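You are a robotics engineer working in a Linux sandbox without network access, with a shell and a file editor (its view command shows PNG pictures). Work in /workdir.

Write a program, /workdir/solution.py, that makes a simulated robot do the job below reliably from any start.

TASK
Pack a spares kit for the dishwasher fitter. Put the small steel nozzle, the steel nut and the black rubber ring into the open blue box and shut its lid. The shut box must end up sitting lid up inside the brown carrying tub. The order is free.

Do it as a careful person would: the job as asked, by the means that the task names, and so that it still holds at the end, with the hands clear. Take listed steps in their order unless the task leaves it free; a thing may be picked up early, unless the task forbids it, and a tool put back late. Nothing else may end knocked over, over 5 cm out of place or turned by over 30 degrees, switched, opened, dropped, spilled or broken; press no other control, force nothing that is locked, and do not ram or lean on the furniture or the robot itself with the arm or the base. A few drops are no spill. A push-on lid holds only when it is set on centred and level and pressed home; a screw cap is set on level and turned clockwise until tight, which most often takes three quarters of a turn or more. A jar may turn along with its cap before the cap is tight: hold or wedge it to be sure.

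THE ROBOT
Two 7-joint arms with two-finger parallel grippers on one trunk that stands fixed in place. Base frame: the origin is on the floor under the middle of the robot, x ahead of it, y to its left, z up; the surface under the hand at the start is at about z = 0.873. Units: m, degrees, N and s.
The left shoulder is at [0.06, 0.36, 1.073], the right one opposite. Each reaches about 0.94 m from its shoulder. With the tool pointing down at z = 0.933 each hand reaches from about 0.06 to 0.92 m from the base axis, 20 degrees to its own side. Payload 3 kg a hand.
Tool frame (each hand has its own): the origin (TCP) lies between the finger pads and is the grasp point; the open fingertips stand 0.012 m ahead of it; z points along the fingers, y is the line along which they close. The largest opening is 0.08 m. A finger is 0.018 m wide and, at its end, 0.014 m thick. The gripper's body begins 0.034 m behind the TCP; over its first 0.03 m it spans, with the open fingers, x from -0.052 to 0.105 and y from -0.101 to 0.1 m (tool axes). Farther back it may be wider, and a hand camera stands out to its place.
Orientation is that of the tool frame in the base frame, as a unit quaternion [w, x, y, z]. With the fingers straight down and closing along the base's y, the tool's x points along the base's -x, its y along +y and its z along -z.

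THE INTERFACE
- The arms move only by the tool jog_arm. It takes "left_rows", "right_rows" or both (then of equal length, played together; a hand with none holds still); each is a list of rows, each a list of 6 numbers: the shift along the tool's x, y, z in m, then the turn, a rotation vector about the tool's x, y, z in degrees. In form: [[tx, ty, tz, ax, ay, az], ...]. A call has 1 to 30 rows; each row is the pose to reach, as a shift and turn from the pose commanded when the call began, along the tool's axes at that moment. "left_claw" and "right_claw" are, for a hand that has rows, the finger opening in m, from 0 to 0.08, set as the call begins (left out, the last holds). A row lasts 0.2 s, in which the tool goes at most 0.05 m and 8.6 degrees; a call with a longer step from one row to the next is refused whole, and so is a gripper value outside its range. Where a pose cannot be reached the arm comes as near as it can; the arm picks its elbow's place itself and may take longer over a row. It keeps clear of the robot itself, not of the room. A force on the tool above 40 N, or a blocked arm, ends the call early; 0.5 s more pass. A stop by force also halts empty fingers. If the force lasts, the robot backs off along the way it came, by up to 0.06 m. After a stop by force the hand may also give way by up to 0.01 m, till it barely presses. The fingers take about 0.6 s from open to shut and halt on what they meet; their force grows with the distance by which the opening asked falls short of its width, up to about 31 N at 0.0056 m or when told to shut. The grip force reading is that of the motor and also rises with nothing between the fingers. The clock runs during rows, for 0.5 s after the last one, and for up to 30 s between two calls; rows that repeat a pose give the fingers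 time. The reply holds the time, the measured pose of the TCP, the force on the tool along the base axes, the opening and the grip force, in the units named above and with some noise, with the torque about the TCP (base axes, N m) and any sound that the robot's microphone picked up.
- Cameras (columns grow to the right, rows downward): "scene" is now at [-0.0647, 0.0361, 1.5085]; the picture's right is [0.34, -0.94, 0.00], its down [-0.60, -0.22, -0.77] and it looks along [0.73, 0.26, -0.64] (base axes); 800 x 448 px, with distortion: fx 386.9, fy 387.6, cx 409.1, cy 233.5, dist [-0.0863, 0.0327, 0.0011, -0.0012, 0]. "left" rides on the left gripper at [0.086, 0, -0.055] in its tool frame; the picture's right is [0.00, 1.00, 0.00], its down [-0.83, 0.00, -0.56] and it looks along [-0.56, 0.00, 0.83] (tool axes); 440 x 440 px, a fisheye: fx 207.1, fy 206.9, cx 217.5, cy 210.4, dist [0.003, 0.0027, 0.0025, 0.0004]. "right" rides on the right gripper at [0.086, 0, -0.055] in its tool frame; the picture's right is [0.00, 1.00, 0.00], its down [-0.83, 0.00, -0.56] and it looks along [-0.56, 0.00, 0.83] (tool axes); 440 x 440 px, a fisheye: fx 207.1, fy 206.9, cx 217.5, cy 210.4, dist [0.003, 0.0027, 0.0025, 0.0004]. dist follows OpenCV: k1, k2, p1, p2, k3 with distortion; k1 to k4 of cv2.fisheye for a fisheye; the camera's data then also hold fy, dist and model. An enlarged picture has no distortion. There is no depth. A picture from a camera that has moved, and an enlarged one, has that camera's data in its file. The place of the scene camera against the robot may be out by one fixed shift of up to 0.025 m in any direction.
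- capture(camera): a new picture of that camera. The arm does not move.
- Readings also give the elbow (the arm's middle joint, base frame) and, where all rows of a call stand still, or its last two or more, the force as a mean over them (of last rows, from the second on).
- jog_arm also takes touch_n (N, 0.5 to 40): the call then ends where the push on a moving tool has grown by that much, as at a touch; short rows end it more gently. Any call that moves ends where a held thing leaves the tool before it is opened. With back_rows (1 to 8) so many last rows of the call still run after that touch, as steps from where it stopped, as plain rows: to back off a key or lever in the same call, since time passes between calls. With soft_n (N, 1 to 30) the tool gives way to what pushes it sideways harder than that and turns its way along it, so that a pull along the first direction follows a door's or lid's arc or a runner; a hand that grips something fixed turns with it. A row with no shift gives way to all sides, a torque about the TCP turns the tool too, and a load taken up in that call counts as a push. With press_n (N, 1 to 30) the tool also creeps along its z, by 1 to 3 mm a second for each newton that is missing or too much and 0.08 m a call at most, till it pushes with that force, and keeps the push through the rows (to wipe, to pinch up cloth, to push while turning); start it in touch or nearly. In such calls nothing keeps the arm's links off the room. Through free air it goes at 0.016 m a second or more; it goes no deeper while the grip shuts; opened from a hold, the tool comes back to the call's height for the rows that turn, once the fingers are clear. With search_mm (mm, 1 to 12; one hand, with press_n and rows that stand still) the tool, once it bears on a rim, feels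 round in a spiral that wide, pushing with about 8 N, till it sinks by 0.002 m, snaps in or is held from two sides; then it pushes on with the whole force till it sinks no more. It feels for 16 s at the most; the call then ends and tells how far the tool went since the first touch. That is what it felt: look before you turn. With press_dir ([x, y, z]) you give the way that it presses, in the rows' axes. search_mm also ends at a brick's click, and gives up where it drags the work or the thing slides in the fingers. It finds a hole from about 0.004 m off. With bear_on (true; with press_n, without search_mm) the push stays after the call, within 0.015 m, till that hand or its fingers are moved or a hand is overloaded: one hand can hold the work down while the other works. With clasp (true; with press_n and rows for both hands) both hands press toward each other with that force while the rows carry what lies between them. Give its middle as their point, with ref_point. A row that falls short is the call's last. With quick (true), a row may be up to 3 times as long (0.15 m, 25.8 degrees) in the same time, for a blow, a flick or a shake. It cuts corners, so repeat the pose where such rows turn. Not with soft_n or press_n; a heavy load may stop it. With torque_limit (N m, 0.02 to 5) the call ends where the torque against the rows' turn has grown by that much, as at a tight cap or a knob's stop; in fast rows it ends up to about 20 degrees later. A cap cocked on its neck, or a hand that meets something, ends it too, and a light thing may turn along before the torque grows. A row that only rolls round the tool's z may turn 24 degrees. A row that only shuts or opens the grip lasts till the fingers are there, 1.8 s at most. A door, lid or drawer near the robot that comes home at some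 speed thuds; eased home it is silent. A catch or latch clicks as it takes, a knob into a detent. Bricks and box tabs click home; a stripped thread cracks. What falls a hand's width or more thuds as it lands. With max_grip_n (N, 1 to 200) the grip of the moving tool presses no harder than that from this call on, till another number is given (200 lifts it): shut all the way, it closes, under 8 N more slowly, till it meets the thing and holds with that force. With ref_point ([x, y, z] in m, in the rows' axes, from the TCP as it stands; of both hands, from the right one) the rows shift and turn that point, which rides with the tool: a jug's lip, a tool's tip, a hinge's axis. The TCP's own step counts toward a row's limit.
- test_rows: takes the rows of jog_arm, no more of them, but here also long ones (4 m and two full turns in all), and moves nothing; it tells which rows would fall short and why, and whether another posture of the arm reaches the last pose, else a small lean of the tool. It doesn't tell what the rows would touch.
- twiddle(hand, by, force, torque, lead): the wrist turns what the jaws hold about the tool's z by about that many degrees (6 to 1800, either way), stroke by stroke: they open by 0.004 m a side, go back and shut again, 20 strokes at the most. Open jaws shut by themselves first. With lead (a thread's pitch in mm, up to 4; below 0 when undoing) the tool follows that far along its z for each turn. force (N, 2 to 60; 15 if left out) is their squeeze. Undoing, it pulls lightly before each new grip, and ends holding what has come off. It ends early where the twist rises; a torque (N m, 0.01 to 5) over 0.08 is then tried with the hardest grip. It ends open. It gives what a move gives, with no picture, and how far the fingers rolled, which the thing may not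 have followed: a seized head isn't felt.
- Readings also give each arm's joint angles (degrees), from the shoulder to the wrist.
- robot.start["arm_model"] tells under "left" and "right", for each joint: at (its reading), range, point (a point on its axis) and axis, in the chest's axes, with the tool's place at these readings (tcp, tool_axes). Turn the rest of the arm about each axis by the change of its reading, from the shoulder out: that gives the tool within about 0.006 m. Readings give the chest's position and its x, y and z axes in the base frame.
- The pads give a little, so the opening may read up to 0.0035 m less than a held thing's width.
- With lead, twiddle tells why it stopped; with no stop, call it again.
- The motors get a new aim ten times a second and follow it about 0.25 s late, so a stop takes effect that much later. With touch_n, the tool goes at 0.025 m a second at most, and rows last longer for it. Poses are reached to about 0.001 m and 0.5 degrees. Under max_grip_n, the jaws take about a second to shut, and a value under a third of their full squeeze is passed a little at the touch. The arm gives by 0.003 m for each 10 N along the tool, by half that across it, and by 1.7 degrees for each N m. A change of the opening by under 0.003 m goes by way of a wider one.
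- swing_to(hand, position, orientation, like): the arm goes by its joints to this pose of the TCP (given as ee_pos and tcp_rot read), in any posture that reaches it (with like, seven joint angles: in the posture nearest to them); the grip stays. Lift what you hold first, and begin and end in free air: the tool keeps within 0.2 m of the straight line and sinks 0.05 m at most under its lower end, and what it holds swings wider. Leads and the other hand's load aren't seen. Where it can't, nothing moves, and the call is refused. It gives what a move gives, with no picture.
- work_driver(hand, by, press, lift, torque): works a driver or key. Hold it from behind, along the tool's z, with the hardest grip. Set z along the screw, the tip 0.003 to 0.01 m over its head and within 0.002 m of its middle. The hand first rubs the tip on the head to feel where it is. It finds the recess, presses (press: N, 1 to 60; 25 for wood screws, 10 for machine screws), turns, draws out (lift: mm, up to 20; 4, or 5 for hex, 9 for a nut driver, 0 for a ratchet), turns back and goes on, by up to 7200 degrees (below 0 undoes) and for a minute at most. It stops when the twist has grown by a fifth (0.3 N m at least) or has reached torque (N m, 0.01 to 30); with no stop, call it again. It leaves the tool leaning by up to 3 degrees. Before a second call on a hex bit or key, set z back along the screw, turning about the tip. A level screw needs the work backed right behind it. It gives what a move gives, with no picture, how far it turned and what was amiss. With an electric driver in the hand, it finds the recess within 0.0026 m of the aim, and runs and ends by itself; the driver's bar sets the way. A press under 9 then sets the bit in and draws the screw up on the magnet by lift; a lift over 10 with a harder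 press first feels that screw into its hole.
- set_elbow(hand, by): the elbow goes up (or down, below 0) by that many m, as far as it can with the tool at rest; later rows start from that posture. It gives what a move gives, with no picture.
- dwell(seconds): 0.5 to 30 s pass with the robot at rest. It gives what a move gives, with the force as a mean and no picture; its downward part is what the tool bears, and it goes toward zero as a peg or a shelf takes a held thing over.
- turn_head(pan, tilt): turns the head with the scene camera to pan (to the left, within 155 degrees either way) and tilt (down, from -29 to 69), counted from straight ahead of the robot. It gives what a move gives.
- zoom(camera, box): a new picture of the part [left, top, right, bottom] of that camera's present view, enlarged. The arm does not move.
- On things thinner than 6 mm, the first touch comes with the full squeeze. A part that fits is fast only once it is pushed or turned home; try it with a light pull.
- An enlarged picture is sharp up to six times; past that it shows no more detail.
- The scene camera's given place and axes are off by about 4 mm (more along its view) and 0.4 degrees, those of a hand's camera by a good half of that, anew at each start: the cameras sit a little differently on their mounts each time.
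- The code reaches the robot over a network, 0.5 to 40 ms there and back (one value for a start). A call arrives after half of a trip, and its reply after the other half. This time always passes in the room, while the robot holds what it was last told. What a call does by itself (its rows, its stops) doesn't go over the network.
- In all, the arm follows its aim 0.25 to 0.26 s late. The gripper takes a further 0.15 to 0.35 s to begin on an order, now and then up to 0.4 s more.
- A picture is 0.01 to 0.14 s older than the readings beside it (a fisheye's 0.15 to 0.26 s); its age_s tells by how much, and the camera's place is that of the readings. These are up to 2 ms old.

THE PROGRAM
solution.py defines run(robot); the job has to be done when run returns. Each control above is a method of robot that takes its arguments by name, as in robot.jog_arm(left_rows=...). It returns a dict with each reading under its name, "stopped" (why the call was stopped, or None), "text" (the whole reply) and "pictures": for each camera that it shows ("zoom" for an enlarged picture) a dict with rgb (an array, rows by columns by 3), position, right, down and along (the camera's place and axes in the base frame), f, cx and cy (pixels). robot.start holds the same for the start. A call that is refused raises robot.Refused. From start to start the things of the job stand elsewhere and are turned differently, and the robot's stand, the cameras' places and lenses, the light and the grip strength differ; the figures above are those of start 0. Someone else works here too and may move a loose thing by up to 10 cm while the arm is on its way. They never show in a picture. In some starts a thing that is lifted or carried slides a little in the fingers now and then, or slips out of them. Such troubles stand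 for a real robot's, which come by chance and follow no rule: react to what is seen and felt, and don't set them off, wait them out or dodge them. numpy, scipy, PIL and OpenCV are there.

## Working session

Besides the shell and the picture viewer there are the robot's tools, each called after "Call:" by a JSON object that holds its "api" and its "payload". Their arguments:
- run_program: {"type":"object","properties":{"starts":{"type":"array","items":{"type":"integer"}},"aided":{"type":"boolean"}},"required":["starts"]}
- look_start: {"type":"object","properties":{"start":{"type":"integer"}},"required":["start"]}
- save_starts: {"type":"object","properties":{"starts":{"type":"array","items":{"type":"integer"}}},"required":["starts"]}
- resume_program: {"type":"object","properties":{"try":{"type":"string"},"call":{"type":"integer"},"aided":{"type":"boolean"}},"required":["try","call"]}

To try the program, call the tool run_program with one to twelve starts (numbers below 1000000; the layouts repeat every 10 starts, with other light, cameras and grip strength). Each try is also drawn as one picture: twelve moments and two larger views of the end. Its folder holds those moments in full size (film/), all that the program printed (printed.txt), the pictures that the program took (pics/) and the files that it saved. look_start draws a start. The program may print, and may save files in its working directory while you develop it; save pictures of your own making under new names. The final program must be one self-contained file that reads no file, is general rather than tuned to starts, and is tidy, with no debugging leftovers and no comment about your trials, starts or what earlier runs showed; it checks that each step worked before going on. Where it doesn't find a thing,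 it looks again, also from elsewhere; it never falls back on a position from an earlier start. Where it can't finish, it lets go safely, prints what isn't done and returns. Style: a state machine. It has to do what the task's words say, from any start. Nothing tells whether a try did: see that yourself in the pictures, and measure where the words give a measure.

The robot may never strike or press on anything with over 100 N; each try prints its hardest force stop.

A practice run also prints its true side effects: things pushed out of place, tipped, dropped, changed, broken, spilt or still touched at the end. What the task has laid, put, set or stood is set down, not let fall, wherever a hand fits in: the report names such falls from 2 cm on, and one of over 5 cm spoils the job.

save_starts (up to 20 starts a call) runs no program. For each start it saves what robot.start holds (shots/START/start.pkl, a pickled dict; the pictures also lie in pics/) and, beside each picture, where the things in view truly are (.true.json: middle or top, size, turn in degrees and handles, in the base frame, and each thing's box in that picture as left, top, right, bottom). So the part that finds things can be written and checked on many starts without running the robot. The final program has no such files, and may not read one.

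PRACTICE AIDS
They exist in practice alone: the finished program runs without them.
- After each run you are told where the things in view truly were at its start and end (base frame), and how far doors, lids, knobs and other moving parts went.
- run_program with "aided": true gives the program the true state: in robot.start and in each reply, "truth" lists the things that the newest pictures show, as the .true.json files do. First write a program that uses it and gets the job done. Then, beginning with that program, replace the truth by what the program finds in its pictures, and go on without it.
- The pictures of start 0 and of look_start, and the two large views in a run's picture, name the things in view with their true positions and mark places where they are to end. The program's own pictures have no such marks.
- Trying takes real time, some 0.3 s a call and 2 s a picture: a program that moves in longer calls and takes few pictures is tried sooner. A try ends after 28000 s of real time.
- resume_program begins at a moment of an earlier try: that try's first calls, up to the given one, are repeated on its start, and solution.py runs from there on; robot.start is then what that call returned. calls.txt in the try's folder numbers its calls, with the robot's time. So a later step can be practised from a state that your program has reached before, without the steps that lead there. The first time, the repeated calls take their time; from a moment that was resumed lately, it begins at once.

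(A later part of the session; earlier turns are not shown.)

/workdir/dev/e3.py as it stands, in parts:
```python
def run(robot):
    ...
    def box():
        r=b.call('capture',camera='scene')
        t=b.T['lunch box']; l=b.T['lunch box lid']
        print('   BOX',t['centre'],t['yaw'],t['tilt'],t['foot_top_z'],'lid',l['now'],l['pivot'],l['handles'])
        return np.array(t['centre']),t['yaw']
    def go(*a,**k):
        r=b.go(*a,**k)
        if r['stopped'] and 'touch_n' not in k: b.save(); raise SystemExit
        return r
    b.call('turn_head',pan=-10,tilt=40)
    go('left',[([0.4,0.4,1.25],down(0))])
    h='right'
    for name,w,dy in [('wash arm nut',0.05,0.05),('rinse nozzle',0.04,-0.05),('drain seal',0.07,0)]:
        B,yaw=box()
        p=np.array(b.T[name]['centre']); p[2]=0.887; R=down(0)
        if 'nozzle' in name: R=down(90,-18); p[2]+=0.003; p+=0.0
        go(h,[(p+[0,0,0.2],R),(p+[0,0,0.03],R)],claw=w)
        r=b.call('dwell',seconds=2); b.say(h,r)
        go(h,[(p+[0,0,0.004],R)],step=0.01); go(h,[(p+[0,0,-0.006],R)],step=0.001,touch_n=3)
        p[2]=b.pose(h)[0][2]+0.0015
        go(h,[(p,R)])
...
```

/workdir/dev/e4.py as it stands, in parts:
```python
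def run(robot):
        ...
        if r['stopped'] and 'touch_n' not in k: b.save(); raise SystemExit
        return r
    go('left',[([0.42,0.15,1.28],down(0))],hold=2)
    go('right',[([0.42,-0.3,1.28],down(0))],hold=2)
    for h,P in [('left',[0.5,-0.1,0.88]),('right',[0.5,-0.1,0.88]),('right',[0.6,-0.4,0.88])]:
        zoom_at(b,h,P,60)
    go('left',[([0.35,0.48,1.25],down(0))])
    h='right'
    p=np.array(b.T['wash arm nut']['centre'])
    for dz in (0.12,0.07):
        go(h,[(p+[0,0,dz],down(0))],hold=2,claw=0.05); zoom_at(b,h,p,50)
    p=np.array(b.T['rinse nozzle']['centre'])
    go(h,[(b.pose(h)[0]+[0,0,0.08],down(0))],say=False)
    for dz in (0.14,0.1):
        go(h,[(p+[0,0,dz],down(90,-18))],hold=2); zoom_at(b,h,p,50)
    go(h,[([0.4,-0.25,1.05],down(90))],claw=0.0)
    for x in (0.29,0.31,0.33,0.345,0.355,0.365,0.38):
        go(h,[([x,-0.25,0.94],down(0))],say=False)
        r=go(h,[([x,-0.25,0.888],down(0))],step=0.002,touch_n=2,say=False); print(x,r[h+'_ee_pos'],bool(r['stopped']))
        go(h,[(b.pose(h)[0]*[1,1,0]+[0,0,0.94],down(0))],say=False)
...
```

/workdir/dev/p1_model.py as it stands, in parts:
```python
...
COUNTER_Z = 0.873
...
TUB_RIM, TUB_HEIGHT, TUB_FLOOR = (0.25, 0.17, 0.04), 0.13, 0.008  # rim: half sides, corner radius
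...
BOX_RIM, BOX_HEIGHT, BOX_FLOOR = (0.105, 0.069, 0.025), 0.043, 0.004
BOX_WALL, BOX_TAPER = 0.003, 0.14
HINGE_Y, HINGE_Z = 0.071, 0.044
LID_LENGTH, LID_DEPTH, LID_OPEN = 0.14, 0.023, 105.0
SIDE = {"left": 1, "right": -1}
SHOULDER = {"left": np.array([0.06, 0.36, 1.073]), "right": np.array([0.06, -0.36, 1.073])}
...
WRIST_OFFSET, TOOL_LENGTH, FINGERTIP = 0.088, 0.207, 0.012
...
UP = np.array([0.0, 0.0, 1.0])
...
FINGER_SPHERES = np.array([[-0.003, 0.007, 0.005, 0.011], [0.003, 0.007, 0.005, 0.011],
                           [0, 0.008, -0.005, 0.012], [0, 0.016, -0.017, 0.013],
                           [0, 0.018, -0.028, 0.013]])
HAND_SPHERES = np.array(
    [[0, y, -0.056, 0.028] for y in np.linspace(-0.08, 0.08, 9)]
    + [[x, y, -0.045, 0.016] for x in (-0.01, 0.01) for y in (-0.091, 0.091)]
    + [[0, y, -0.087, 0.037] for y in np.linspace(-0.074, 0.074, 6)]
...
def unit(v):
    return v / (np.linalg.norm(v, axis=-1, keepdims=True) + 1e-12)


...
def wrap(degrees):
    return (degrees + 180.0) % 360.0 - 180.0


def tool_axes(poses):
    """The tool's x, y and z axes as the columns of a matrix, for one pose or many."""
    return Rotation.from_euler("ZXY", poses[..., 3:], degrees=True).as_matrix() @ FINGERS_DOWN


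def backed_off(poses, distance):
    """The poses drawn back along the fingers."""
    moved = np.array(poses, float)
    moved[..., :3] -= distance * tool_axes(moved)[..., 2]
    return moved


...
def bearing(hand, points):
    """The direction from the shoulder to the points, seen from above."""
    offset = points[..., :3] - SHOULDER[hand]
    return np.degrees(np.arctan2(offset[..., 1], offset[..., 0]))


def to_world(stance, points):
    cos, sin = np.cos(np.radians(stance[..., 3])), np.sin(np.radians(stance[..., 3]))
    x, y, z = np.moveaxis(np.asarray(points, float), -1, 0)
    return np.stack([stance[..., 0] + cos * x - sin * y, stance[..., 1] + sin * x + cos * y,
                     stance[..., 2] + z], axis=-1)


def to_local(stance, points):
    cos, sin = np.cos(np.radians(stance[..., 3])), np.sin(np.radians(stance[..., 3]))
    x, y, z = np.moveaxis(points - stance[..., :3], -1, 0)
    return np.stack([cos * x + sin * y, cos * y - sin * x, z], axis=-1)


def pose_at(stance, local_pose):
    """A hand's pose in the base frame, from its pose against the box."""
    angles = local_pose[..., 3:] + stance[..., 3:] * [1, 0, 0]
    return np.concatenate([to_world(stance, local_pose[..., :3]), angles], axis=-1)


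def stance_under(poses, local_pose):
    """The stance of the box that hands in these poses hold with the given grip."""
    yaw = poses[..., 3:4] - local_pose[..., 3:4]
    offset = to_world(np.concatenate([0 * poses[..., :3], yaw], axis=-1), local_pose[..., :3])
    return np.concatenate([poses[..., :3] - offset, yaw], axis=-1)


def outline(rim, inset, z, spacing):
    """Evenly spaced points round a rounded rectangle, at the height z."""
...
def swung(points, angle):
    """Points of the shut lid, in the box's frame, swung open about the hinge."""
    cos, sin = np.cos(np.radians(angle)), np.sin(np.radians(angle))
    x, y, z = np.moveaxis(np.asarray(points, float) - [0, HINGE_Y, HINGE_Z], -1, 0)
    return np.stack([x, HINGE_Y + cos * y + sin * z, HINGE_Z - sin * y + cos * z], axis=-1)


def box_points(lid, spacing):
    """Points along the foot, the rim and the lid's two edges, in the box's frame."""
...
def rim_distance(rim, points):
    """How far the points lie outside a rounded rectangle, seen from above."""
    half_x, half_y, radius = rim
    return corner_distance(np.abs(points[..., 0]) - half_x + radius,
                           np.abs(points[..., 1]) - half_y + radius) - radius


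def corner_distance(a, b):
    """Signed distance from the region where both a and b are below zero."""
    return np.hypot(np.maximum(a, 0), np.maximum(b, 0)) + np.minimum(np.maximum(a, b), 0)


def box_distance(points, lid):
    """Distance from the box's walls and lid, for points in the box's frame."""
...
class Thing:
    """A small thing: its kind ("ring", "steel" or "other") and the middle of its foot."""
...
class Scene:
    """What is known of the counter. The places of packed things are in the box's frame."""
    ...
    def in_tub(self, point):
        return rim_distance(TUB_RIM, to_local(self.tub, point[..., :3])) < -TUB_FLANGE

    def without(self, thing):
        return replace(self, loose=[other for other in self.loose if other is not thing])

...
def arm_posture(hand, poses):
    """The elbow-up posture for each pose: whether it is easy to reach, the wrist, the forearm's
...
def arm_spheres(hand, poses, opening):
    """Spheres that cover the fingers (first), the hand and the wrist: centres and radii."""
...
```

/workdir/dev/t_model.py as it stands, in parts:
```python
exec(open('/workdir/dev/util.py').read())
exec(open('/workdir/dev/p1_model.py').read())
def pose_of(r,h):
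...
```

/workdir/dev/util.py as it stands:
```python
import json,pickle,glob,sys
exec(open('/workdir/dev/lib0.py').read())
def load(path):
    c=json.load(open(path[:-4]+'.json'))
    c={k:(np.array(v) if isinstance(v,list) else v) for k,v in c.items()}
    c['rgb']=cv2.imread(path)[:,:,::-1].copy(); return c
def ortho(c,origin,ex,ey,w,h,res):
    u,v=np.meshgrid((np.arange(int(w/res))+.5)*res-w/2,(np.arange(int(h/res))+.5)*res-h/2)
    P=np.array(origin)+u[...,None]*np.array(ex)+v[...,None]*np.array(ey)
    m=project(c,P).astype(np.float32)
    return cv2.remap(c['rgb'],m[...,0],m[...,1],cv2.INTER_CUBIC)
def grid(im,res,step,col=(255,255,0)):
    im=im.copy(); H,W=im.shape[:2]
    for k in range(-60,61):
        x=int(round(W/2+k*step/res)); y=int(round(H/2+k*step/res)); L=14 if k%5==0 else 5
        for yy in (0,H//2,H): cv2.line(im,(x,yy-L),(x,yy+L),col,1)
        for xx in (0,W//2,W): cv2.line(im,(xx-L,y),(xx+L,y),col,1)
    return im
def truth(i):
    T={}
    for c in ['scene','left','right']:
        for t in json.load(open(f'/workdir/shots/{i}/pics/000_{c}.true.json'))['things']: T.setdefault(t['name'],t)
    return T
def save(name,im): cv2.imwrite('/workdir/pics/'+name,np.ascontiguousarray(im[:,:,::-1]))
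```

View /workdir/pics/a.png

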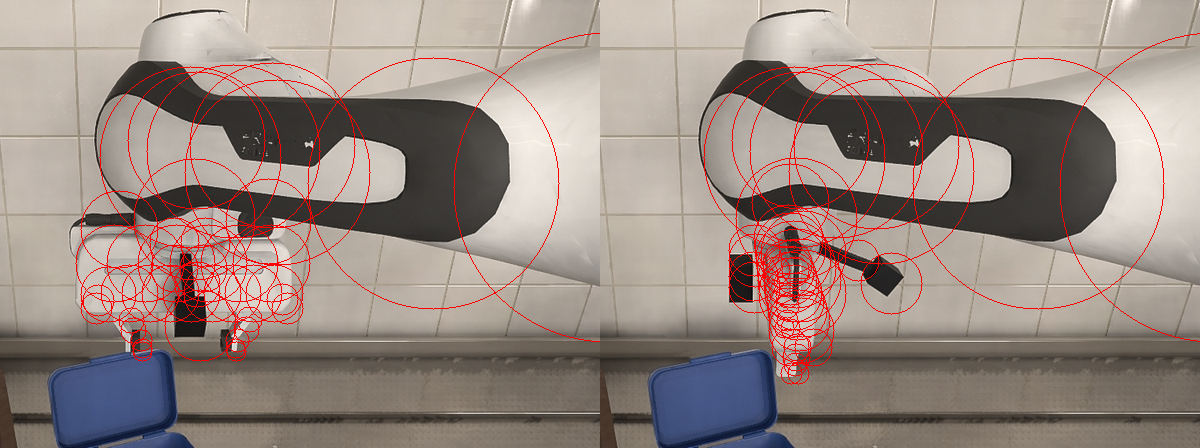

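```bash
cd /workdir; cat > dev/p2_plan.py <<'EOF'
# ---------------------------------------------------------------------------------------------
# Planning
# ---------------------------------------------------------------------------------------------

STANDOFF = 0.06  # a hand stops this far from its goal, looks, and goes on by touch
FREE_Z = COUNTER_Z + 0.225  # above this height the fingers pass over everything
TRAVEL_HEIGHTS = COUNTER_Z + np.array([0.08, 0.11, 0.15, 0.19, 0.225, 0.26])
REST = {hand: np.array([0.37, 0.46 * side, 1.25, 0, 0, 0]) for hand, side in SIDE.items()}
WALL_OPENING, WALL_DEPTH, WALL_ROLL = 0.03, 0.013, 8.5
JAW_SLACK = 0.018


@dataclass
class Load:
    """What goes along with a hand: its opening, and a part or the box if it holds one."""
    opening: float
    part: Thing = None
    box_grip: np.ndarray = None


@dataclass
class Transfer:
    """A planned move of a part or of the box: the hand's pose where it takes and where it leaves it."""
    hand: str
    take: np.ndarray
    leave: np.ndarray
    load: Load
    cost: float


def clearance(scene, hand, poses, load):
    """The gap between the arm with its load and all else, for each pose; -1 if out of reach."""
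    gaps = np.full(len(poses), -1.0)
    easy = arm_posture(hand, poses)[0] if len(poses) else np.zeros(0, bool)
    if not easy.any():
        return gaps
    poses = poses[easy]
    centres, radii = arm_spheres(hand, poses, load.opening)
    fingers = 2 * len(FINGER_SPHERES)
    gap = np.min(centres[:, fingers:, 2] - radii[fingers:], axis=1) - COUNTER_Z - TUB_FLOOR
    if load.part:
        centres = np.concatenate([centres, poses[:, None, :3]], axis=1)
        radii = np.r_[radii, load.part.radius + 0.003]
    box = scene.box if load.box_grip is None else stance_under(poses, load.box_grip)[:, None]
    local = to_local(box, centres)
    nearest = np.minimum(scene.distance(centres), box_distance(local, scene.lid))
    for thing in scene.packed:
        nearest = np.minimum(nearest, thing.distance(local))
    gap = np.minimum(gap, np.min(nearest - radii, axis=1))
    if load.box_grip is not None:
        gap = np.minimum(gap, box_clearance(scene, box[:, 0]))
    gaps[easy] = gap
    return gaps


def box_clearance(scene, stances):
    """The gap between the box in each of these stances and all else."""
    hull = np.vstack(box_points(scene.lid, 0.02))
    gap = np.min(scene.distance(to_world(stances[:, None], hull)), axis=1)
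    for thing in scene.loose:
        local = to_local(stances, thing.place + thing.height * UP)
        gap = np.minimum(gap, corner_distance(rim_distance(BOX_RIM, local) - thing.radius,
                                              -local[:, 2]))
    return gap - 0.01


def approach_clearance(scene, hand, poses, load):
    """The least gap on the straight way from the standoff to each pose."""
    gaps = clearance(scene, hand, poses, load)
    for distance in (STANDOFF, STANDOFF / 2):
        free = gaps > 0
        if free.any():
            gaps[free] = np.minimum(gaps[free], clearance(scene, hand,
                                                          backed_off(poses[free], distance), load))
    return gaps


def in_steps(way, shift, turn):
    """The way cut into steps no longer than the shift and the turn, without its first pose."""
    steps = []
    for a, b in zip(way, way[1:]):
        size = max(np.linalg.norm(b[:3] - a[:3]) / shift, np.linalg.norm(b[3:] - a[3:]) / turn)
        steps.extend(np.linspace(a, b, int(np.ceil(size)) + 1)[1:])
    return np.array(steps or [way[-1]])


def is_free(scene, hand, way, load, least=0.0):
    return clearance(scene, hand, in_steps(way, 0.012, 5.0), load).min() > least


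def climb(scene, hand, pose, height, load, least):
    """A pose at the height that the hand gets to on a free straight line, or None."""
    if pose[2] >= height:
        return pose
    homeward = unit((SHOULDER[hand] - pose[:3]) * [1, 1, 0])
    for direction in (UP, -tool_axes(pose)[:, 2], UP + 0.5 * homeward, UP + 1.2 * homeward):
        top = pose + np.r_[direction * (height - pose[2]) / direction[2], 0, 0, 0]
        if is_free(scene, hand, [pose, top], load, least):
            return top
    return None


def route(scene, hand, start, goal, load):
    """A free way up, across and down from the start to the goal, or None. A load goes as low
    as it can, so that it hasn't far to fall; an empty hand goes over everything."""
    ends = clearance(scene, hand, np.array([start, goal]), load)
    if ends[1] <= 0:
        return None
    least = min(0.006, 0.8 * ends[1], max(ends[0] - 0.002, -0.01))
    loaded = load.part is not None or load.box_grip is not None
    heights = TRAVEL_HEIGHTS if loaded else sorted(TRAVEL_HEIGHTS, key=lambda z: abs(z - FREE_Z))
    across = np.r_[np.cross(UP, unit((goal - start)[:3] * [1, 1, 0])), 0, 0, 0]
    for height in heights:
        first = climb(scene, hand, start, height, load, least)
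        last = climb(scene, hand, goal, height, load, least)
        if first is None or last is None:
            continue
        for detour in (0, 0.07, -0.07, 0.14, -0.14):
            way = [first, (first + last) / 2 + detour * across, last]
            if is_free(scene, hand, way, load, least):
                return [start, *way, goal]
    return None


def can_come_to(scene, hand, pose, load):
    return route(scene, hand, REST[hand], backed_off(pose, STANDOFF), load) is not None


def with_whole_turns(poses):
    """The poses, each also with its yaw a whole turn more and less: the wrist may allow only one."""
    poses = poses.copy()
    poses[:, 3] = wrap(poses[:, 3])
    return np.concatenate([poses + [0, 0, 0, turn, 0, 0] for turn in (0, 360, -360)])


def awkwardness(hand, poses, gaps):
    """A cost for small gaps, a leaning hand, a twisted wrist and a stretched arm."""
    twist = SIDE[hand] * (poses[:, 3] - bearing(hand, poses)) + 30
    reach = np.linalg.norm(arm_posture(hand, poses)[1] - SHOULDER[hand], axis=1)
    return (150 * np.maximum(0.012 - gaps, 0) + np.abs(poses[:, 5]) / 25 + (twist / 180) ** 2
            + 20 * np.maximum(reach - 0.68, 0))


def best_of(hand, poses, gaps, count, extra=0.0):
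    """The cheapest free poses, as pairs of cost and pose."""
    free = gaps > 0
    if not free.any():
        return []
    costs = awkwardness(hand, poses[free], gaps[free]) + np.broadcast_to(extra, len(gaps))[free]
    return [(costs[i], poses[free][i]) for i in np.argsort(costs)[:count]]


def part_opening(part):
    return 2 * part.radius + JAW_SLACK


def pinch_height(pitch):
    """How high the TCP stands when the fingertips are just clear of a surface."""
    pitch = np.radians(np.abs(pitch))
    return FINGERTIP * np.cos(pitch) + 0.009 * np.sin(pitch) + 0.0015


def part_grips(scene, hand, part):
    """The best poses in which to pinch a loose part."""
    poses = np.array([[*part.place[:2], part.place[2] + pinch_height(pitch), yaw, 0, pitch]
                      for yaw in range(-240, 241, 15) for pitch in (0, 12, -12, 24, -24)])
    gaps = approach_clearance(scene.without(part), hand, poses, Load(part_opening(part)))
    return best_of(hand, poses, gaps, 12)


def part_drops(scene, hand, part, pitch):
    """The best poses in which to set a part down in the box. Steel goes toward the ends, so that
    the middle of the front wall stays free to hold the box by."""
    spots = np.array([[x, y, BOX_FLOOR + pinch_height(pitch), yaw, 0, pitch]
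                      for x in (-0.058, -0.04, -0.02, 0, 0.02, 0.04, 0.058)
                      for y in (-0.028, -0.012, 0.005) for yaw in range(0, 360, 30)])
    wanted_x = 0 if part.kind == "ring" else 0.058
    misfit = 25 * np.abs(np.abs(spots[:, 0]) - wanted_x) + 15 * np.abs(spots[:, 1] + 0.012)
    poses = with_whole_turns(pose_at(scene.box, spots))
    gaps = approach_clearance(scene.without(part), hand, poses, Load(part_opening(part), part))
    return best_of(hand, poses, gaps, 12, np.tile(misfit, 3))


def plan_packing(scene, part):
    """The best way for either hand to put the part into the box where it stands, or None."""
    options = []
    load = Load(part_opening(part), part)
    for hand in SIDE:
        grips = part_grips(scene, hand, part)
        drops = {pitch: part_drops(scene, hand, part, pitch) for pitch in {g[5] for _, g in grips}}
        options += [Transfer(hand, take, leave, load, a + b + abs(take[3] - leave[3]) / 200)
                    for a, take in grips for b, leave in drops[take[5]]]
    return first_workable(scene.without(part), scene, sorted(options, key=lambda t: t.cost))


def first_workable(scene, scene_before, options):
    """The first transfer whose ways there, across and away are all free."""
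    blocked = set()
    for move in islice((m for m in options if not {m.take.tobytes(), m.leave.tobytes()} & blocked), 12):
        empty = Load(move.load.opening)
        grip = move.load.box_grip
        after = scene if grip is None else replace(scene, box=stance_under(move.leave, grip))
        if not can_come_to(scene_before, move.hand, move.take, empty):
            blocked.add(move.take.tobytes())
        elif not can_come_to(after, move.hand, move.leave, empty):
            blocked.add(move.leave.tobytes())
        elif route(scene, move.hand, backed_off(move.take, STANDOFF),
                   backed_off(move.leave, STANDOFF), move.load):
            return move
    return None


def wall_grips():
    """Grips on the front and side walls in the box's frame, rolled to lie flat on the sloping
    wall so that the box hangs level, each with a cost for the twist that it puts on the pads."""
    inset = BOX_WALL / 2 + BOX_TAPER * WALL_DEPTH
    spots = [(x, inset - BOX_RIM[1], 0, 12 * abs(x)) for x in (0, 0.025, -0.025, 0.05, -0.05)]
    spots += [(side * (BOX_RIM[0] - inset), y, 90 * side, 0.3 + 12 * (0.025 - y))
              for side in (1, -1) for y in (0.025, 0.005, -0.015)]
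    grips = [([x, y, BOX_HEIGHT - WALL_DEPTH, yaw + flip, -WALL_ROLL if flip else WALL_ROLL, pitch], cost)
             for (x, y, yaw, cost), flip, pitch in product(spots, (0, 180), (0, 12, -12, 24, -24))]
    return np.array([grip for grip, _ in grips]), np.array([cost for _, cost in grips])


def box_grips(scene, hand):
    """The best grips on the box where it stands: cost, the hand's pose and its pose against the box."""
    grips, costs = wall_grips()
    poses = with_whole_turns(pose_at(scene.box, grips))
    gaps = approach_clearance(scene, hand, poses, Load(WALL_OPENING))
    return [(cost, pose, np.r_[to_local(scene.box, pose[:3]), pose[3] - scene.box[3], pose[4:]])
            for cost, pose in best_of(hand, poses, gaps, 40, np.tile(costs, 3))]


def box_drops(scene, hand, grip, stances, costs, count):
    """The best poses in which a hand with this grip sets the box down in one of the stances."""
    poses = with_whole_turns(pose_at(stances, np.tile(grip, (len(stances), 1))))
    gaps = approach_clearance(scene, hand, poses, Load(WALL_OPENING, box_grip=grip))
    return best_of(hand, poses, gaps, count, np.tile(costs, 3))


def tub_stances(scene):
    """Stances for the box on the tub's floor, with a cost for lying off its middle."""
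    spots = np.array(list(product(np.arange(-0.12, 0.121, 0.02), (0, -0.02, 0.02, -0.04, 0.04),
                                  (0, 90, 180, 270))))
    places = to_world(scene.tub, np.column_stack([spots[:, :2], np.full(len(spots), TUB_FLOOR)]))
    stances = np.column_stack([places, scene.tub[3] + spots[:, 2]])
    free = box_clearance(scene, stances) > 0
    return stances[free], 4 * np.linalg.norm(spots[free, :2], axis=1)


def counter_stances(scene):
    """Free stances for the box on the counter, cheapest near the middle with the lid to the back."""
    stances = np.array([[x, y, COUNTER_Z, yaw] for x in scene.lip_x + np.arange(0.1, 0.39, 0.04)
                        for y in np.arange(-0.44, 0.2, 0.04) for yaw in range(-180, 180, 30)])
    stances = stances[~scene.in_tub(stances)]
    stances = stances[box_clearance(scene, stances) > 0.005]
    return stances, (6 * np.linalg.norm(stances[:, :2] - [0.58, -0.05], axis=1)
                     + np.abs(wrap(stances[:, 3] + 90)) / 120)


def plan_box_move(scene, stances, costs, suits, tries):
    """The best way to carry the box to one of the stances after which the scene suits, or None."""
    options = {}
    for hand in SIDE:
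        for a, take, grip in box_grips(scene, hand):
            for b, leave in box_drops(scene, hand, grip, stances, costs, 60):
                x, y, _, yaw = stance_under(leave, grip)
                options.setdefault((round(x, 3), round(y, 3), round(yaw) % 360), []).append(
                    Transfer(hand, take, leave, Load(WALL_OPENING, box_grip=grip),
                             a + b + abs(take[3] - leave[3]) / 200))
    groups = [sorted(group, key=lambda t: t.cost) for group in options.values()]
    unsuited = []
    for group in sorted(groups, key=lambda group: group[0].cost):
        stance = stance_under(group[0].leave, group[0].load.box_grip)
        if any(np.linalg.norm(stance[:2] - other[:2]) < 0.03 and abs(wrap(stance[3] - other[3])) < 5
               for other in unsuited):
            continue
        move = first_workable(scene, scene, group)
        if move and suits(replace(scene, box=stance)):
            return move
        unsuited.append(stance)
        if len(unsuited) == tries:
            break
    return None


def plan_box_into_tub(scene, tries=12):
    """A way to carry the box into the tub so that the rest of the job can be done there."""
    return plan_box_move(scene, *tub_stances(scene), tries=tries, suits=lambda after: (
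        plan_lid_push(after) and plan_lid_press(after)
        and all(plan_packing(after, part) for part in after.parts)))


def plan_box_shift(scene):
    """A way to shift the box on the counter to where the next step can be done."""
    def suits(after):
        if after.parts:
            return all(plan_packing(after, part) for part in after.parts)
        return plan_box_into_tub(after, tries=3)

    def helps(after):
        return any(plan_packing(after, part) for part in after.parts)

    stances, costs = counter_stances(scene)
    return (plan_box_move(scene, stances, costs, suits, 20)
            or plan_box_move(scene, stances, costs, helps, 20))


def plan_lid_push(scene):
    """A hand and its way for pushing the lid over from behind with shut fingers, or None. The
    push ends well past the angle from which the lid sinks by its own weight."""
    angles = np.linspace(scene.lid + 9, max(scene.lid - 50, 10), 7)
    options = []
    for hand, x, yaw, pitch in product(SIDE, (0, 0.05, -0.05), range(0, 360, 30),
                                       (0, 12, -12, 24, -24)):
        tip = [x, HINGE_Y - LID_LENGTH + 0.016, HINGE_Z + LID_DEPTH + 0.014]
        arc = np.array([[*swung(tip, angle), yaw, 0, pitch] for angle in angles])
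        for way in np.split(with_whole_turns(pose_at(scene.box, arc)), 3):
            options.append((hand, way, 5 * abs(x)))
    best = []
    for hand in SIDE:
        ways = np.array([way for owner, way, _ in options if owner == hand])
        extra = np.array([cost for owner, _, cost in options if owner == hand])
        gaps = approach_clearance(scene, hand, ways[:, 0], Load(0))
        for step in (2, 4, 6):
            free = gaps > 0
            gaps[free] = np.minimum(gaps[free], clearance(replace(scene, lid=0), hand,
                                                          ways[free, step], Load(0)))
        free = np.flatnonzero(gaps > 0)
        if len(free):
            costs = awkwardness(hand, ways[free, 0], gaps[free]) + extra[free]
            best += [(cost, hand, ways[i]) for cost, i in zip(costs, free)]
    for _, hand, way in sorted(best, key=lambda option: option[0])[:8]:
        if can_come_to(scene, hand, way[0], Load(0)):
            return hand, way
    return None


def plan_lid_press(scene):
    """A hand and the pose in which its shut fingers stand just over the shut lid's catch, or None."""
    shut = replace(scene, lid=0)
    spots = np.array([[0, y, HINGE_Z + LID_DEPTH + pinch_height(pitch) + 0.008, yaw, 0, pitch]
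                      for y in (-0.045, -0.03) for yaw in range(0, 360, 30)
                      for pitch in (0, 12, -12)])
    poses = with_whole_turns(pose_at(scene.box, spots))
    best = []
    for hand in SIDE:
        gaps = approach_clearance(shut, hand, poses, Load(0))
        best += [(cost, hand, pose) for cost, pose in best_of(hand, poses, gaps, 4)]
    for _, hand, pose in sorted(best, key=lambda option: option[0]):
        if can_come_to(shut, hand, pose, Load(0)):
            return hand, pose
    return None


EOF
cat > dev/t_plan.py <<'EOF'
import time,sys
exec(open('/workdir/dev/util.py').read())
exec(open('/workdir/dev/p1_model.py').read()); exec(open('/workdir/dev/p2_plan.py').read())
LIP=[0.395,0.40,0.435,0.345,0.375,0.385,0.385,0.39,0.395,0.34]
DIM={'rinse nozzle':('steel',0.012,0.024),'wash arm nut':('steel',0.015,0.017),'drain seal':('ring',0.026,0.009)}
FOOT={2:(0.774,-0.227),9:(0.674,-0.471)}
FOOTY=[-0.38,-0.43,-0.227,-0.455,-0.47,-0.53,-0.645,-0.555,-0.625,-0.471]
def scene_of(i):
    T=truth(i); st=lambda n:np.array([*T[n]['centre'][:2],0.873,T[n]['yaw']])
    s=Scene(LIP[i%10],st('clearing tub'),st('lunch box'))
    for n,(k,r,h) in DIM.items(): s.loose.append(Thing(k,np.array([*T[n]['centre'][:2],0.873]),r,h))
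    s.loose.append(Thing('other',np.array([LIP[i%10]+0.337,FOOTY[i%10],0.873]),0.022,0.043))
    return s
def random_scene(seed):
    g=np.random.default_rng(seed)
    while 1:
        lip=g.uniform(0.33,0.44); oy=g.uniform(-0.1,0.1)
        tub=np.array([lip+g.uniform(0.17,0.31),oy+g.uniform(0.2,0.35),0.873,g.choice([90,90,90,0])+g.uniform(-18,18)])
        f=to_world(tub,outline(TUB_RIM,0.035,0,0.02))
        if f[:,0].min()<lip+0.003 or f[:,0].max()>lip+0.49: continue
        s=Scene(lip,tub,np.array([lip+g.uniform(0.17,0.39),oy+g.uniform(-0.25,-0.05),0.873,g.uniform(-180,180)]))
        s.loose.append(Thing('other',np.array([lip+0.337,oy+g.uniform(-0.55,-0.3),0.873]),0.022,0.043))
        if box_clearance(s,s.box[None])[0]<0.005 or s.in_tub(s.box): continue
        for k,r,h in DIM.values():
            for _ in range(200):
                p=np.array([lip+g.uniform(0.025,0.43),g.uniform(-0.48,0.08),0.873]); l=to_local(s.box,p)
                if s.distance(p+[0,0,0.01])>r+0.015 and not s.in_tub(p) and rim_distance((0.105,0.10,0.02),l-[0,0.03,0])>r+0.015: break
            s.loose.append(Thing(k,p,r,h))
        return s
def simulate(s):
    out=[]
    for it in range(10):
        t=time.time(); m=None
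        if s.parts:
            ms=[m for m in (plan_packing(s,p) for p in s.parts) if m]
            if ms:
                m=min(ms,key=lambda m:m.cost); p=m.load.part
                w=route(s.without(p),m.hand,backed_off(m.take,STANDOFF),backed_off(m.leave,STANDOFF),m.load)
                s=s.without(p); l=to_local(s.box,m.leave[:3]); l[2]=BOX_FLOOR
                s.packed=s.packed+[Thing(p.kind,l,p.radius,p.height)]
                out.append(f'{p.kind[0]}{m.hand[0].upper()}(p{m.take[5]:.0f} h{max(q[2] for q in w)-.873:.2f} c{m.cost:.1f} {time.time()-t:.0f}s)'); continue
        if not s.parts and s.in_tub(s.box):
            a=plan_lid_push(s); b=plan_lid_press(s); out.append(f'lid {a[0][0]}{b[0][0]} p{a[1][0][5]:.0f}'); return True,out
        m=None if s.in_tub(s.box) else plan_box_into_tub(s); k='TUB'
        if not m: m=plan_box_shift(s); k='SHIFT'
        if not m: out.append(f'FAIL {time.time()-t:.0f}s'); return False,out
        g=m.load.box_grip; s=replace(s,box=stance_under(m.leave,g))
        out.append(f'{k}{m.hand[0].upper()}(g{g[0]:.2f},{g[1]:.2f} p{g[5]:.0f} c{m.cost:.1f} {time.time()-t:.0f}s)')
    return False,out
if __name__=='__main__':
    if sys.argv[1]=='real':
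        for i in range(10): print(i,*simulate(scene_of(i))[1],flush=True)
    else:
        for i in range(int(sys.argv[2]),int(sys.argv[3])): print(i,*simulate(random_scene(i))[1],flush=True)
EOF
timeout 570 python3 dev/t_plan.py real
```

```text
0 rR(p12 h0.19 c2.8 1s) TUBL(g-0.00,-0.07 p0 c2.9 2s) sL(p0 h0.23 c4.0 1s) SHIFTL(g-0.05,-0.07 p0 c2.7 1s) sR(p0 h0.08 c4.1 0s) TUBL(g-0.05,-0.07 p0 c1.5 1s) lid ll p12
1 sR(p-12 h0.19 c5.6 0s) SHIFTR(g-0.03,-0.07 p0 c2.2 10s) sR(p0 h0.08 c1.9 0s) FAIL 23s
2 rR(p0 h0.08 c0.9 0s) FAIL 15s
3 sR(p-12 h0.08 c3.6 0s) TUBR(g-0.00,-0.07 p0 c2.9 3s) sR(p0 h0.19 c2.5 0s) FAIL 11s
4 rR(p12 h0.08 c2.7 0s) SHIFTR(g0.05,-0.07 p0 c3.4 12s) sR(p0 h0.08 c2.5 0s) SHIFTR(g0.10,0.01 p0 c2.9 9s) sR(p-24 h0.08 c5.6 0s) TUBR(g0.10,0.01 p0 c1.6 1s) lid ll p0
5 sR(p0 h0.19 c3.1 1s) sR(p12 h0.23 c3.2 0s) FAIL 17s
6 rR(p-12 h0.08 c3.4 0s) SHIFTR(g0.05,-0.07 p0 c4.1 15s) sR(p24 h0.08 c4.3 0s) FAIL 19s
7 rR(p0 h0.19 c1.8 1s) SHIFTL(g0.10,-0.01 p0 c4.4 10s) sR(p24 h0.08 c4.0 0s) FAIL 32s
8 sR(p-12 h0.15 c4.2 1s) TUBR(g0.00,-0.07 p0 c1.4 1s) sR(p0 h0.19 c2.5 0s) FAIL 10s
9 rR(p0 h0.08 c1.3 0s) FAIL 25s
```

```bash
cd /workdir; python3 - <<'EOF'
s=open('dev/p2_plan.py').read()
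a=s.index('def part_drops'); b=s.index('def first_workable')
s=s[:a]+'''def part_drops(scene, hand, part, pitch):
    """The best poses in which to set a part down in the box. The ends are filled first, which
    leaves room for the fingers with the last part."""
    spots = np.array([[x, y, BOX_FLOOR + pinch_height(pitch), yaw + flip, 0, pitch]
                      for x in np.linspace(-0.06, 0.06, 13) for y in (-0.034, -0.022, -0.01, 0.004, 0.018)
                      for yaw in (-50, -25, 0, 25, 50) for flip in (90, 270)])
    misfit = 25 * (0.06 - np.abs(spots[:, 0])) + 20 * np.abs(spots[:, 1] + 0.01)
    poses = with_whole_turns(pose_at(scene.box, spots))
    gaps = approach_clearance(scene.without(part), hand, poses, Load(2 * part.radius, part))
    return best_of(hand, poses, gaps, 12, np.tile(misfit, 3))


def plan_packing(scene, part):
    """The best way for either hand to put the part into the box where it stands, or None."""
    options = []
    load = Load(2 * part.radius, part)
    for hand in SIDE:
        grips = part_grips(scene, hand, part)
        drops = {pitch: part_drops(scene, hand, part, pitch) for pitch in {g[5] for _, g in grips}}
        options += [Transfer(hand, take, leave, load, a + b + abs(take[3] - leave[3]) / 200)
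                    for a, take in grips for b, leave in drops[take[5]]]
    return first_workable(scene.without(part), scene, sorted(options, key=lambda t: t.cost))


'''+s[b:]
s=s.replace("150 * np.maximum(0.012 - gaps, 0)","200 * np.maximum(0.01 - gaps, 0)")
open('dev/p2_plan.py','w').write(s)
s=open('dev/p1_model.py').read()
s=s.replace("[[0, y, -0.056, 0.028] for","[[0, y, -0.058, 0.028] for").replace("[[x, y, -0.045, 0.016] for","[[x, y, -0.046, 0.016] for")
open('dev/p1_model.py','w').write(s)
EOF
export OMP_NUM_THREADS=1 OPENBLAS_NUM_THREADS=1; (timeout 570 python3 dev/t_plan.py rand 0 30 > /tmp/r1.txt &) ; timeout 570 python3 dev/t_plan.py real; sleep 200; cat /tmp/r1.txt
```

```text
0 rR(p12 h0.19 c2.9 2s) sR(p12 h0.19 c3.4 1s) TUBL(g-0.00,-0.07 p0 c0.8 1s) sL(p0 h0.19 c3.9 1s) lid ll p12
1 rR(p12 h0.08 c4.7 1s) sR(p-12 h0.19 c5.6 1s) SHIFTR(g0.00,-0.07 p0 c1.7 4s) sR(p0 h0.08 c2.8 0s) TUBL(g0.05,-0.07 p0 c1.4 2s) lid ll p0
2 sR(p0 h0.08 c1.3 1s) rR(p0 h0.08 c1.4 1s) sL(p0 h0.08 c2.4 0s) TUBL(g0.00,-0.07 p0 c0.6 1s) lid ll p-12
3 sR(p-12 h0.11 c3.1 1s) TUBR(g-0.00,-0.07 p0 c2.8 4s) sR(p0 h0.19 c2.0 1s) SHIFTL(g-0.00,-0.07 p0 c2.6 4s) rR(p0 h0.08 c3.4 0s) TUBL(g-0.00,-0.07 p0 c0.5 2s) lid ll p-12
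4 rR(p12 h0.08 c2.9 0s) sR(p24 h0.08 c5.2 0s) TUBR(g0.00,-0.07 p0 c0.8 2s) sR(p-12 h0.19 c4.5 0s) lid ll p-12
5 sR(p12 h0.19 c2.3 1s) sR(p0 h0.19 c2.8 0s) SHIFTR(g0.10,0.03 p-12 c3.7 2s) rR(p0 h0.08 c2.6 0s) TUBL(g-0.00,-0.07 p0 c0.5 1s) lid ll p-12
6 sR(p-12 h0.08 c2.7 0s) rR(p-12 h0.08 c3.5 0s) TUBR(g0.00,-0.07 p0 c0.8 1s) sL(p0 h0.19 c2.4 0s) lid ll p-12
7 sR(p0 h0.08 c1.3 1s) sR(p0 h0.08 c1.9 0s) rR(p0 h0.15 c2.8 0s) TUBL(g0.10,0.02 p-12 c2.3 0s) lid rl p0
8 sR(p-12 h0.11 c3.3 0s) SHIFTR(g0.00,-0.07 p0 c2.3 5s) sR(p0 h0.08 c1.3 0s) rR(p0 h0.08 c2.6 0s) TUBR(g0.00,-0.07 p0 c0.5 1s) lid ll p-12
9 sR(p0 h0.08 c1.4 1s) rR(p0 h0.08 c1.7 0s) sR(p-24 h0.11 c7.2 0s) TUBL(g0.00,-0.07 p0 c0.7 3s) lid rl p-12
0 sR(p0 h0.23 c1.3 1s) sR(p0 h0.23 c1.4 0s) SHIFTR(g-0.00,-0.07 p0 c0.9 16s) rR(p-12 h0.15 c5.7 0s) TUBL(g-0.03,-0.07 p12 c1.5 1s) lid ll p0
1 sR(p0 h0.08 c1.4 1s) rR(p0 h0.08 c1.9 1s) sR(p-12 h0.08 c3.6 0s) SHIFTR(g-0.00,-0.07 p0 c1.2 4s) TUBL(g0.00,-0.07 p0 c0.3 2s) lid ll p-12
2 rR(p0 h0.08 c1.5 0s) TUBL(g0.00,-0.07 p0 c0.9 2s) sR(p-24 h0.19 c5.9 1s) FAIL 11s
3 sR(p12 h0.08 c2.2 1s) sR(p12 h0.15 c3.9 1s) rR(p-12 h0.08 c5.9 0s) TUBR(g0.02,-0.07 p0 c1.1 1s) lid ll p-12
4 sR(p0 h0.19 c1.4 1s) sR(p0 h0.15 c1.8 0s) SHIFTR(g-0.03,-0.07 p24 c6.6 2s) rR(p-12 h0.08 c6.3 0s) TUBL(g0.00,-0.07 p0 c2.2 1s) lid ll p12
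5 sR(p0 h0.08 c1.3 1s) sR(p0 h0.08 c1.4 0s) rR(p0 h0.08 c2.6 0s) TUBR(g-0.02,-0.07 p0 c3.3 1s) lid ll p-12
6 sR(p12 h0.08 c2.6 1s) rR(p12 h0.08 c2.9 0s) FAIL 10s
7 sR(p0 h0.19 c1.3 1s) sR(p0 h0.08 c1.5 1s) rR(p12 h0.23 c4.8 1s) TUBL(g0.10,0.00 p0 c2.1 1s) lid ll p0
8 sR(p0 h0.08 c1.3 1s) sR(p0 h0.08 c1.4 1s) SHIFTR(g-0.00,-0.07 p0 c0.5 13s) rR(p0 h0.08 c2.8 0s) TUBL(g0.10,0.00 p0 c1.7 1s) lid ll p0
9 sR(p0 h0.11 c1.3 1s) sR(p0 h0.19 c2.6 0s) rR(p-12 h0.23 c4.5 0s) TUBL(g0.10,0.03 p-12 c2.3 0s) lid ll p0
10 rR(p-12 h0.08 c3.4 0s) SHIFTR(g-0.00,-0.07 p0 c1.5 7s) sR(p0 h0.08 c1.4 0s) sR(p0 h0.08 c2.2 0s) TUBL(g0.00,-0.07 p0 c0.4 1s) lid ll p-12
11 rR(p12 h0.08 c2.7 0s) sL(p-12 h0.11 c2.8 0s) TUBL(g0.10,0.01 p0 c1.5 1s) sR(p0 h0.19 c3.2 0s) lid ll p0
12 sL(p0 h0.11 c1.9 1s) sL(p0 h0.11 c4.1 0s) TUBL(g-0.05,-0.07 p0 c2.1 2s) rR(p0 h0.19 c4.0 0s) lid lr p-12
13 sR(p0 h0.08 c1.4 0s) rR(p0 h0.23 c1.7 0s) FAIL 10s
14 sR(p0 h0.08 c1.3 1s) sR(p0 h0.08 c1.5 1s) rR(p0 h0.08 c4.2 0s) TUBR(g-0.05,-0.07 p0 c2.7 1s) lid ll p-12
15 rR(p0 h0.08 c1.5 1s) sR(p0 h0.08 c1.6 1s) sR(p0 h0.08 c2.4 0s) TUBL(g0.03,-0.07 p0 c2.3 1s) lid ll p12
16 sR(p-12 h0.08 c2.8 1s) rR(p-12 h0.23 c3.5 0s) SHIFTR(g-0.00,-0.07 p0 c1.4 3s) sR(p0 h0.08 c2.5 0s) TUBL(g0.03,-0.07 p0 c1.8 2s) lid ll p-12
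17 sR(p-12 h0.15 c3.9 1s) rR(p-12 h0.08 c4.4 0s) TUBR(g0.00,-0.07 p0 c0.8 1s) sR(p0 h0.19 c2.7 0s) lid ll p-12
18 sR(p0 h0.08 c1.3 1s) sR(p0 h0.23 c1.8 1s) rL(p-12 h0.08 c4.2 0s) TUBL(g0.10,0.00 p0 c1.9 1s) lid ll p0
19 sR(p0 h0.08 c1.3 1s) rR(p0 h0.08 c1.4 0s) sR(p0 h0.08 c2.9 0s) TUBR(g-0.05,-0.07 p0 c3.4 1s) lid ll p-12
20 sR(p0 h0.08 c1.3 2s) sR(p0 h0.08 c2.1 1s) rR(p0 h0.08 c4.1 0s) TUBL(g-0.02,-0.07 p0 c0.8 2s) lid ll p12
21 sR(p0 h0.08 c1.4 1s) TUBR(g-0.05,-0.07 p0 c2.6 3s) rR(p-12 h0.19 c3.4 1s) SHIFTL(g0.02,-0.07 p0 c2.0 2s) sR(p0 h0.15 c2.5 0s) TUBL(g0.03,-0.07 p0 c1.1 1s) lid ll p-12
22 sR(p0 h0.08 c1.3 0s) sR(p0 h0.08 c1.3 0s) rR(p0 h0.08 c2.4 0s) TUBL(g0.02,-0.07 p0 c0.8 1s) lid ll p-12
23 rR(p12 h0.08 c2.8 1s) sR(p-12 h0.08 c3.2 0s) sR(p-12 h0.23 c5.6 0s) TUBR(g0.05,-0.07 p0 c2.1 1s) lid ll p-12
24 sR(p0 h0.08 c1.3 0s) sR(p0 h0.08 c1.3 0s) rR(p0 h0.08 c3.4 0s) TUBR(g-0.05,-0.07 p0 c1.7 1s) lid ll p-12
25 rR(p12 h0.19 c2.8 1s) sR(p12 h0.23 c3.1 1s) sR(p-12 h0.08 c4.5 0s) FAIL 0s
26 sR(p12 h0.08 c2.4 0s) rR(p-12 h0.08 c3.8 0s) sR(p-24 h0.08 c7.5 0s) TUBR(g0.05,-0.07 p0 c1.9 1s) lid ll p-12
27 sR(p0 h0.08 c1.3 0s) TUBL(g-0.00,-0.07 p0 c0.7 1s) rR(p0 h0.19 c1.9 0s) sR(p0 h0.19 c3.4 0s) lid ll p-12
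28 sR(p0 h0.08 c1.3 0s) sR(p0 h0.08 c1.5 0s) rR(p0 h0.08 c2.3 0s) TUBR(g0.10,0.02 p-12 c2.7 1s) lid ll p12
29 sR(p0 h0.08 c2.5 1s) rL(p-12 h0.08 c3.5 0s) TUBL(g0.05,-0.07 p24 c6.4 2s) sR(p0 h0.19 c2.7 0s) lid ll p-12
```

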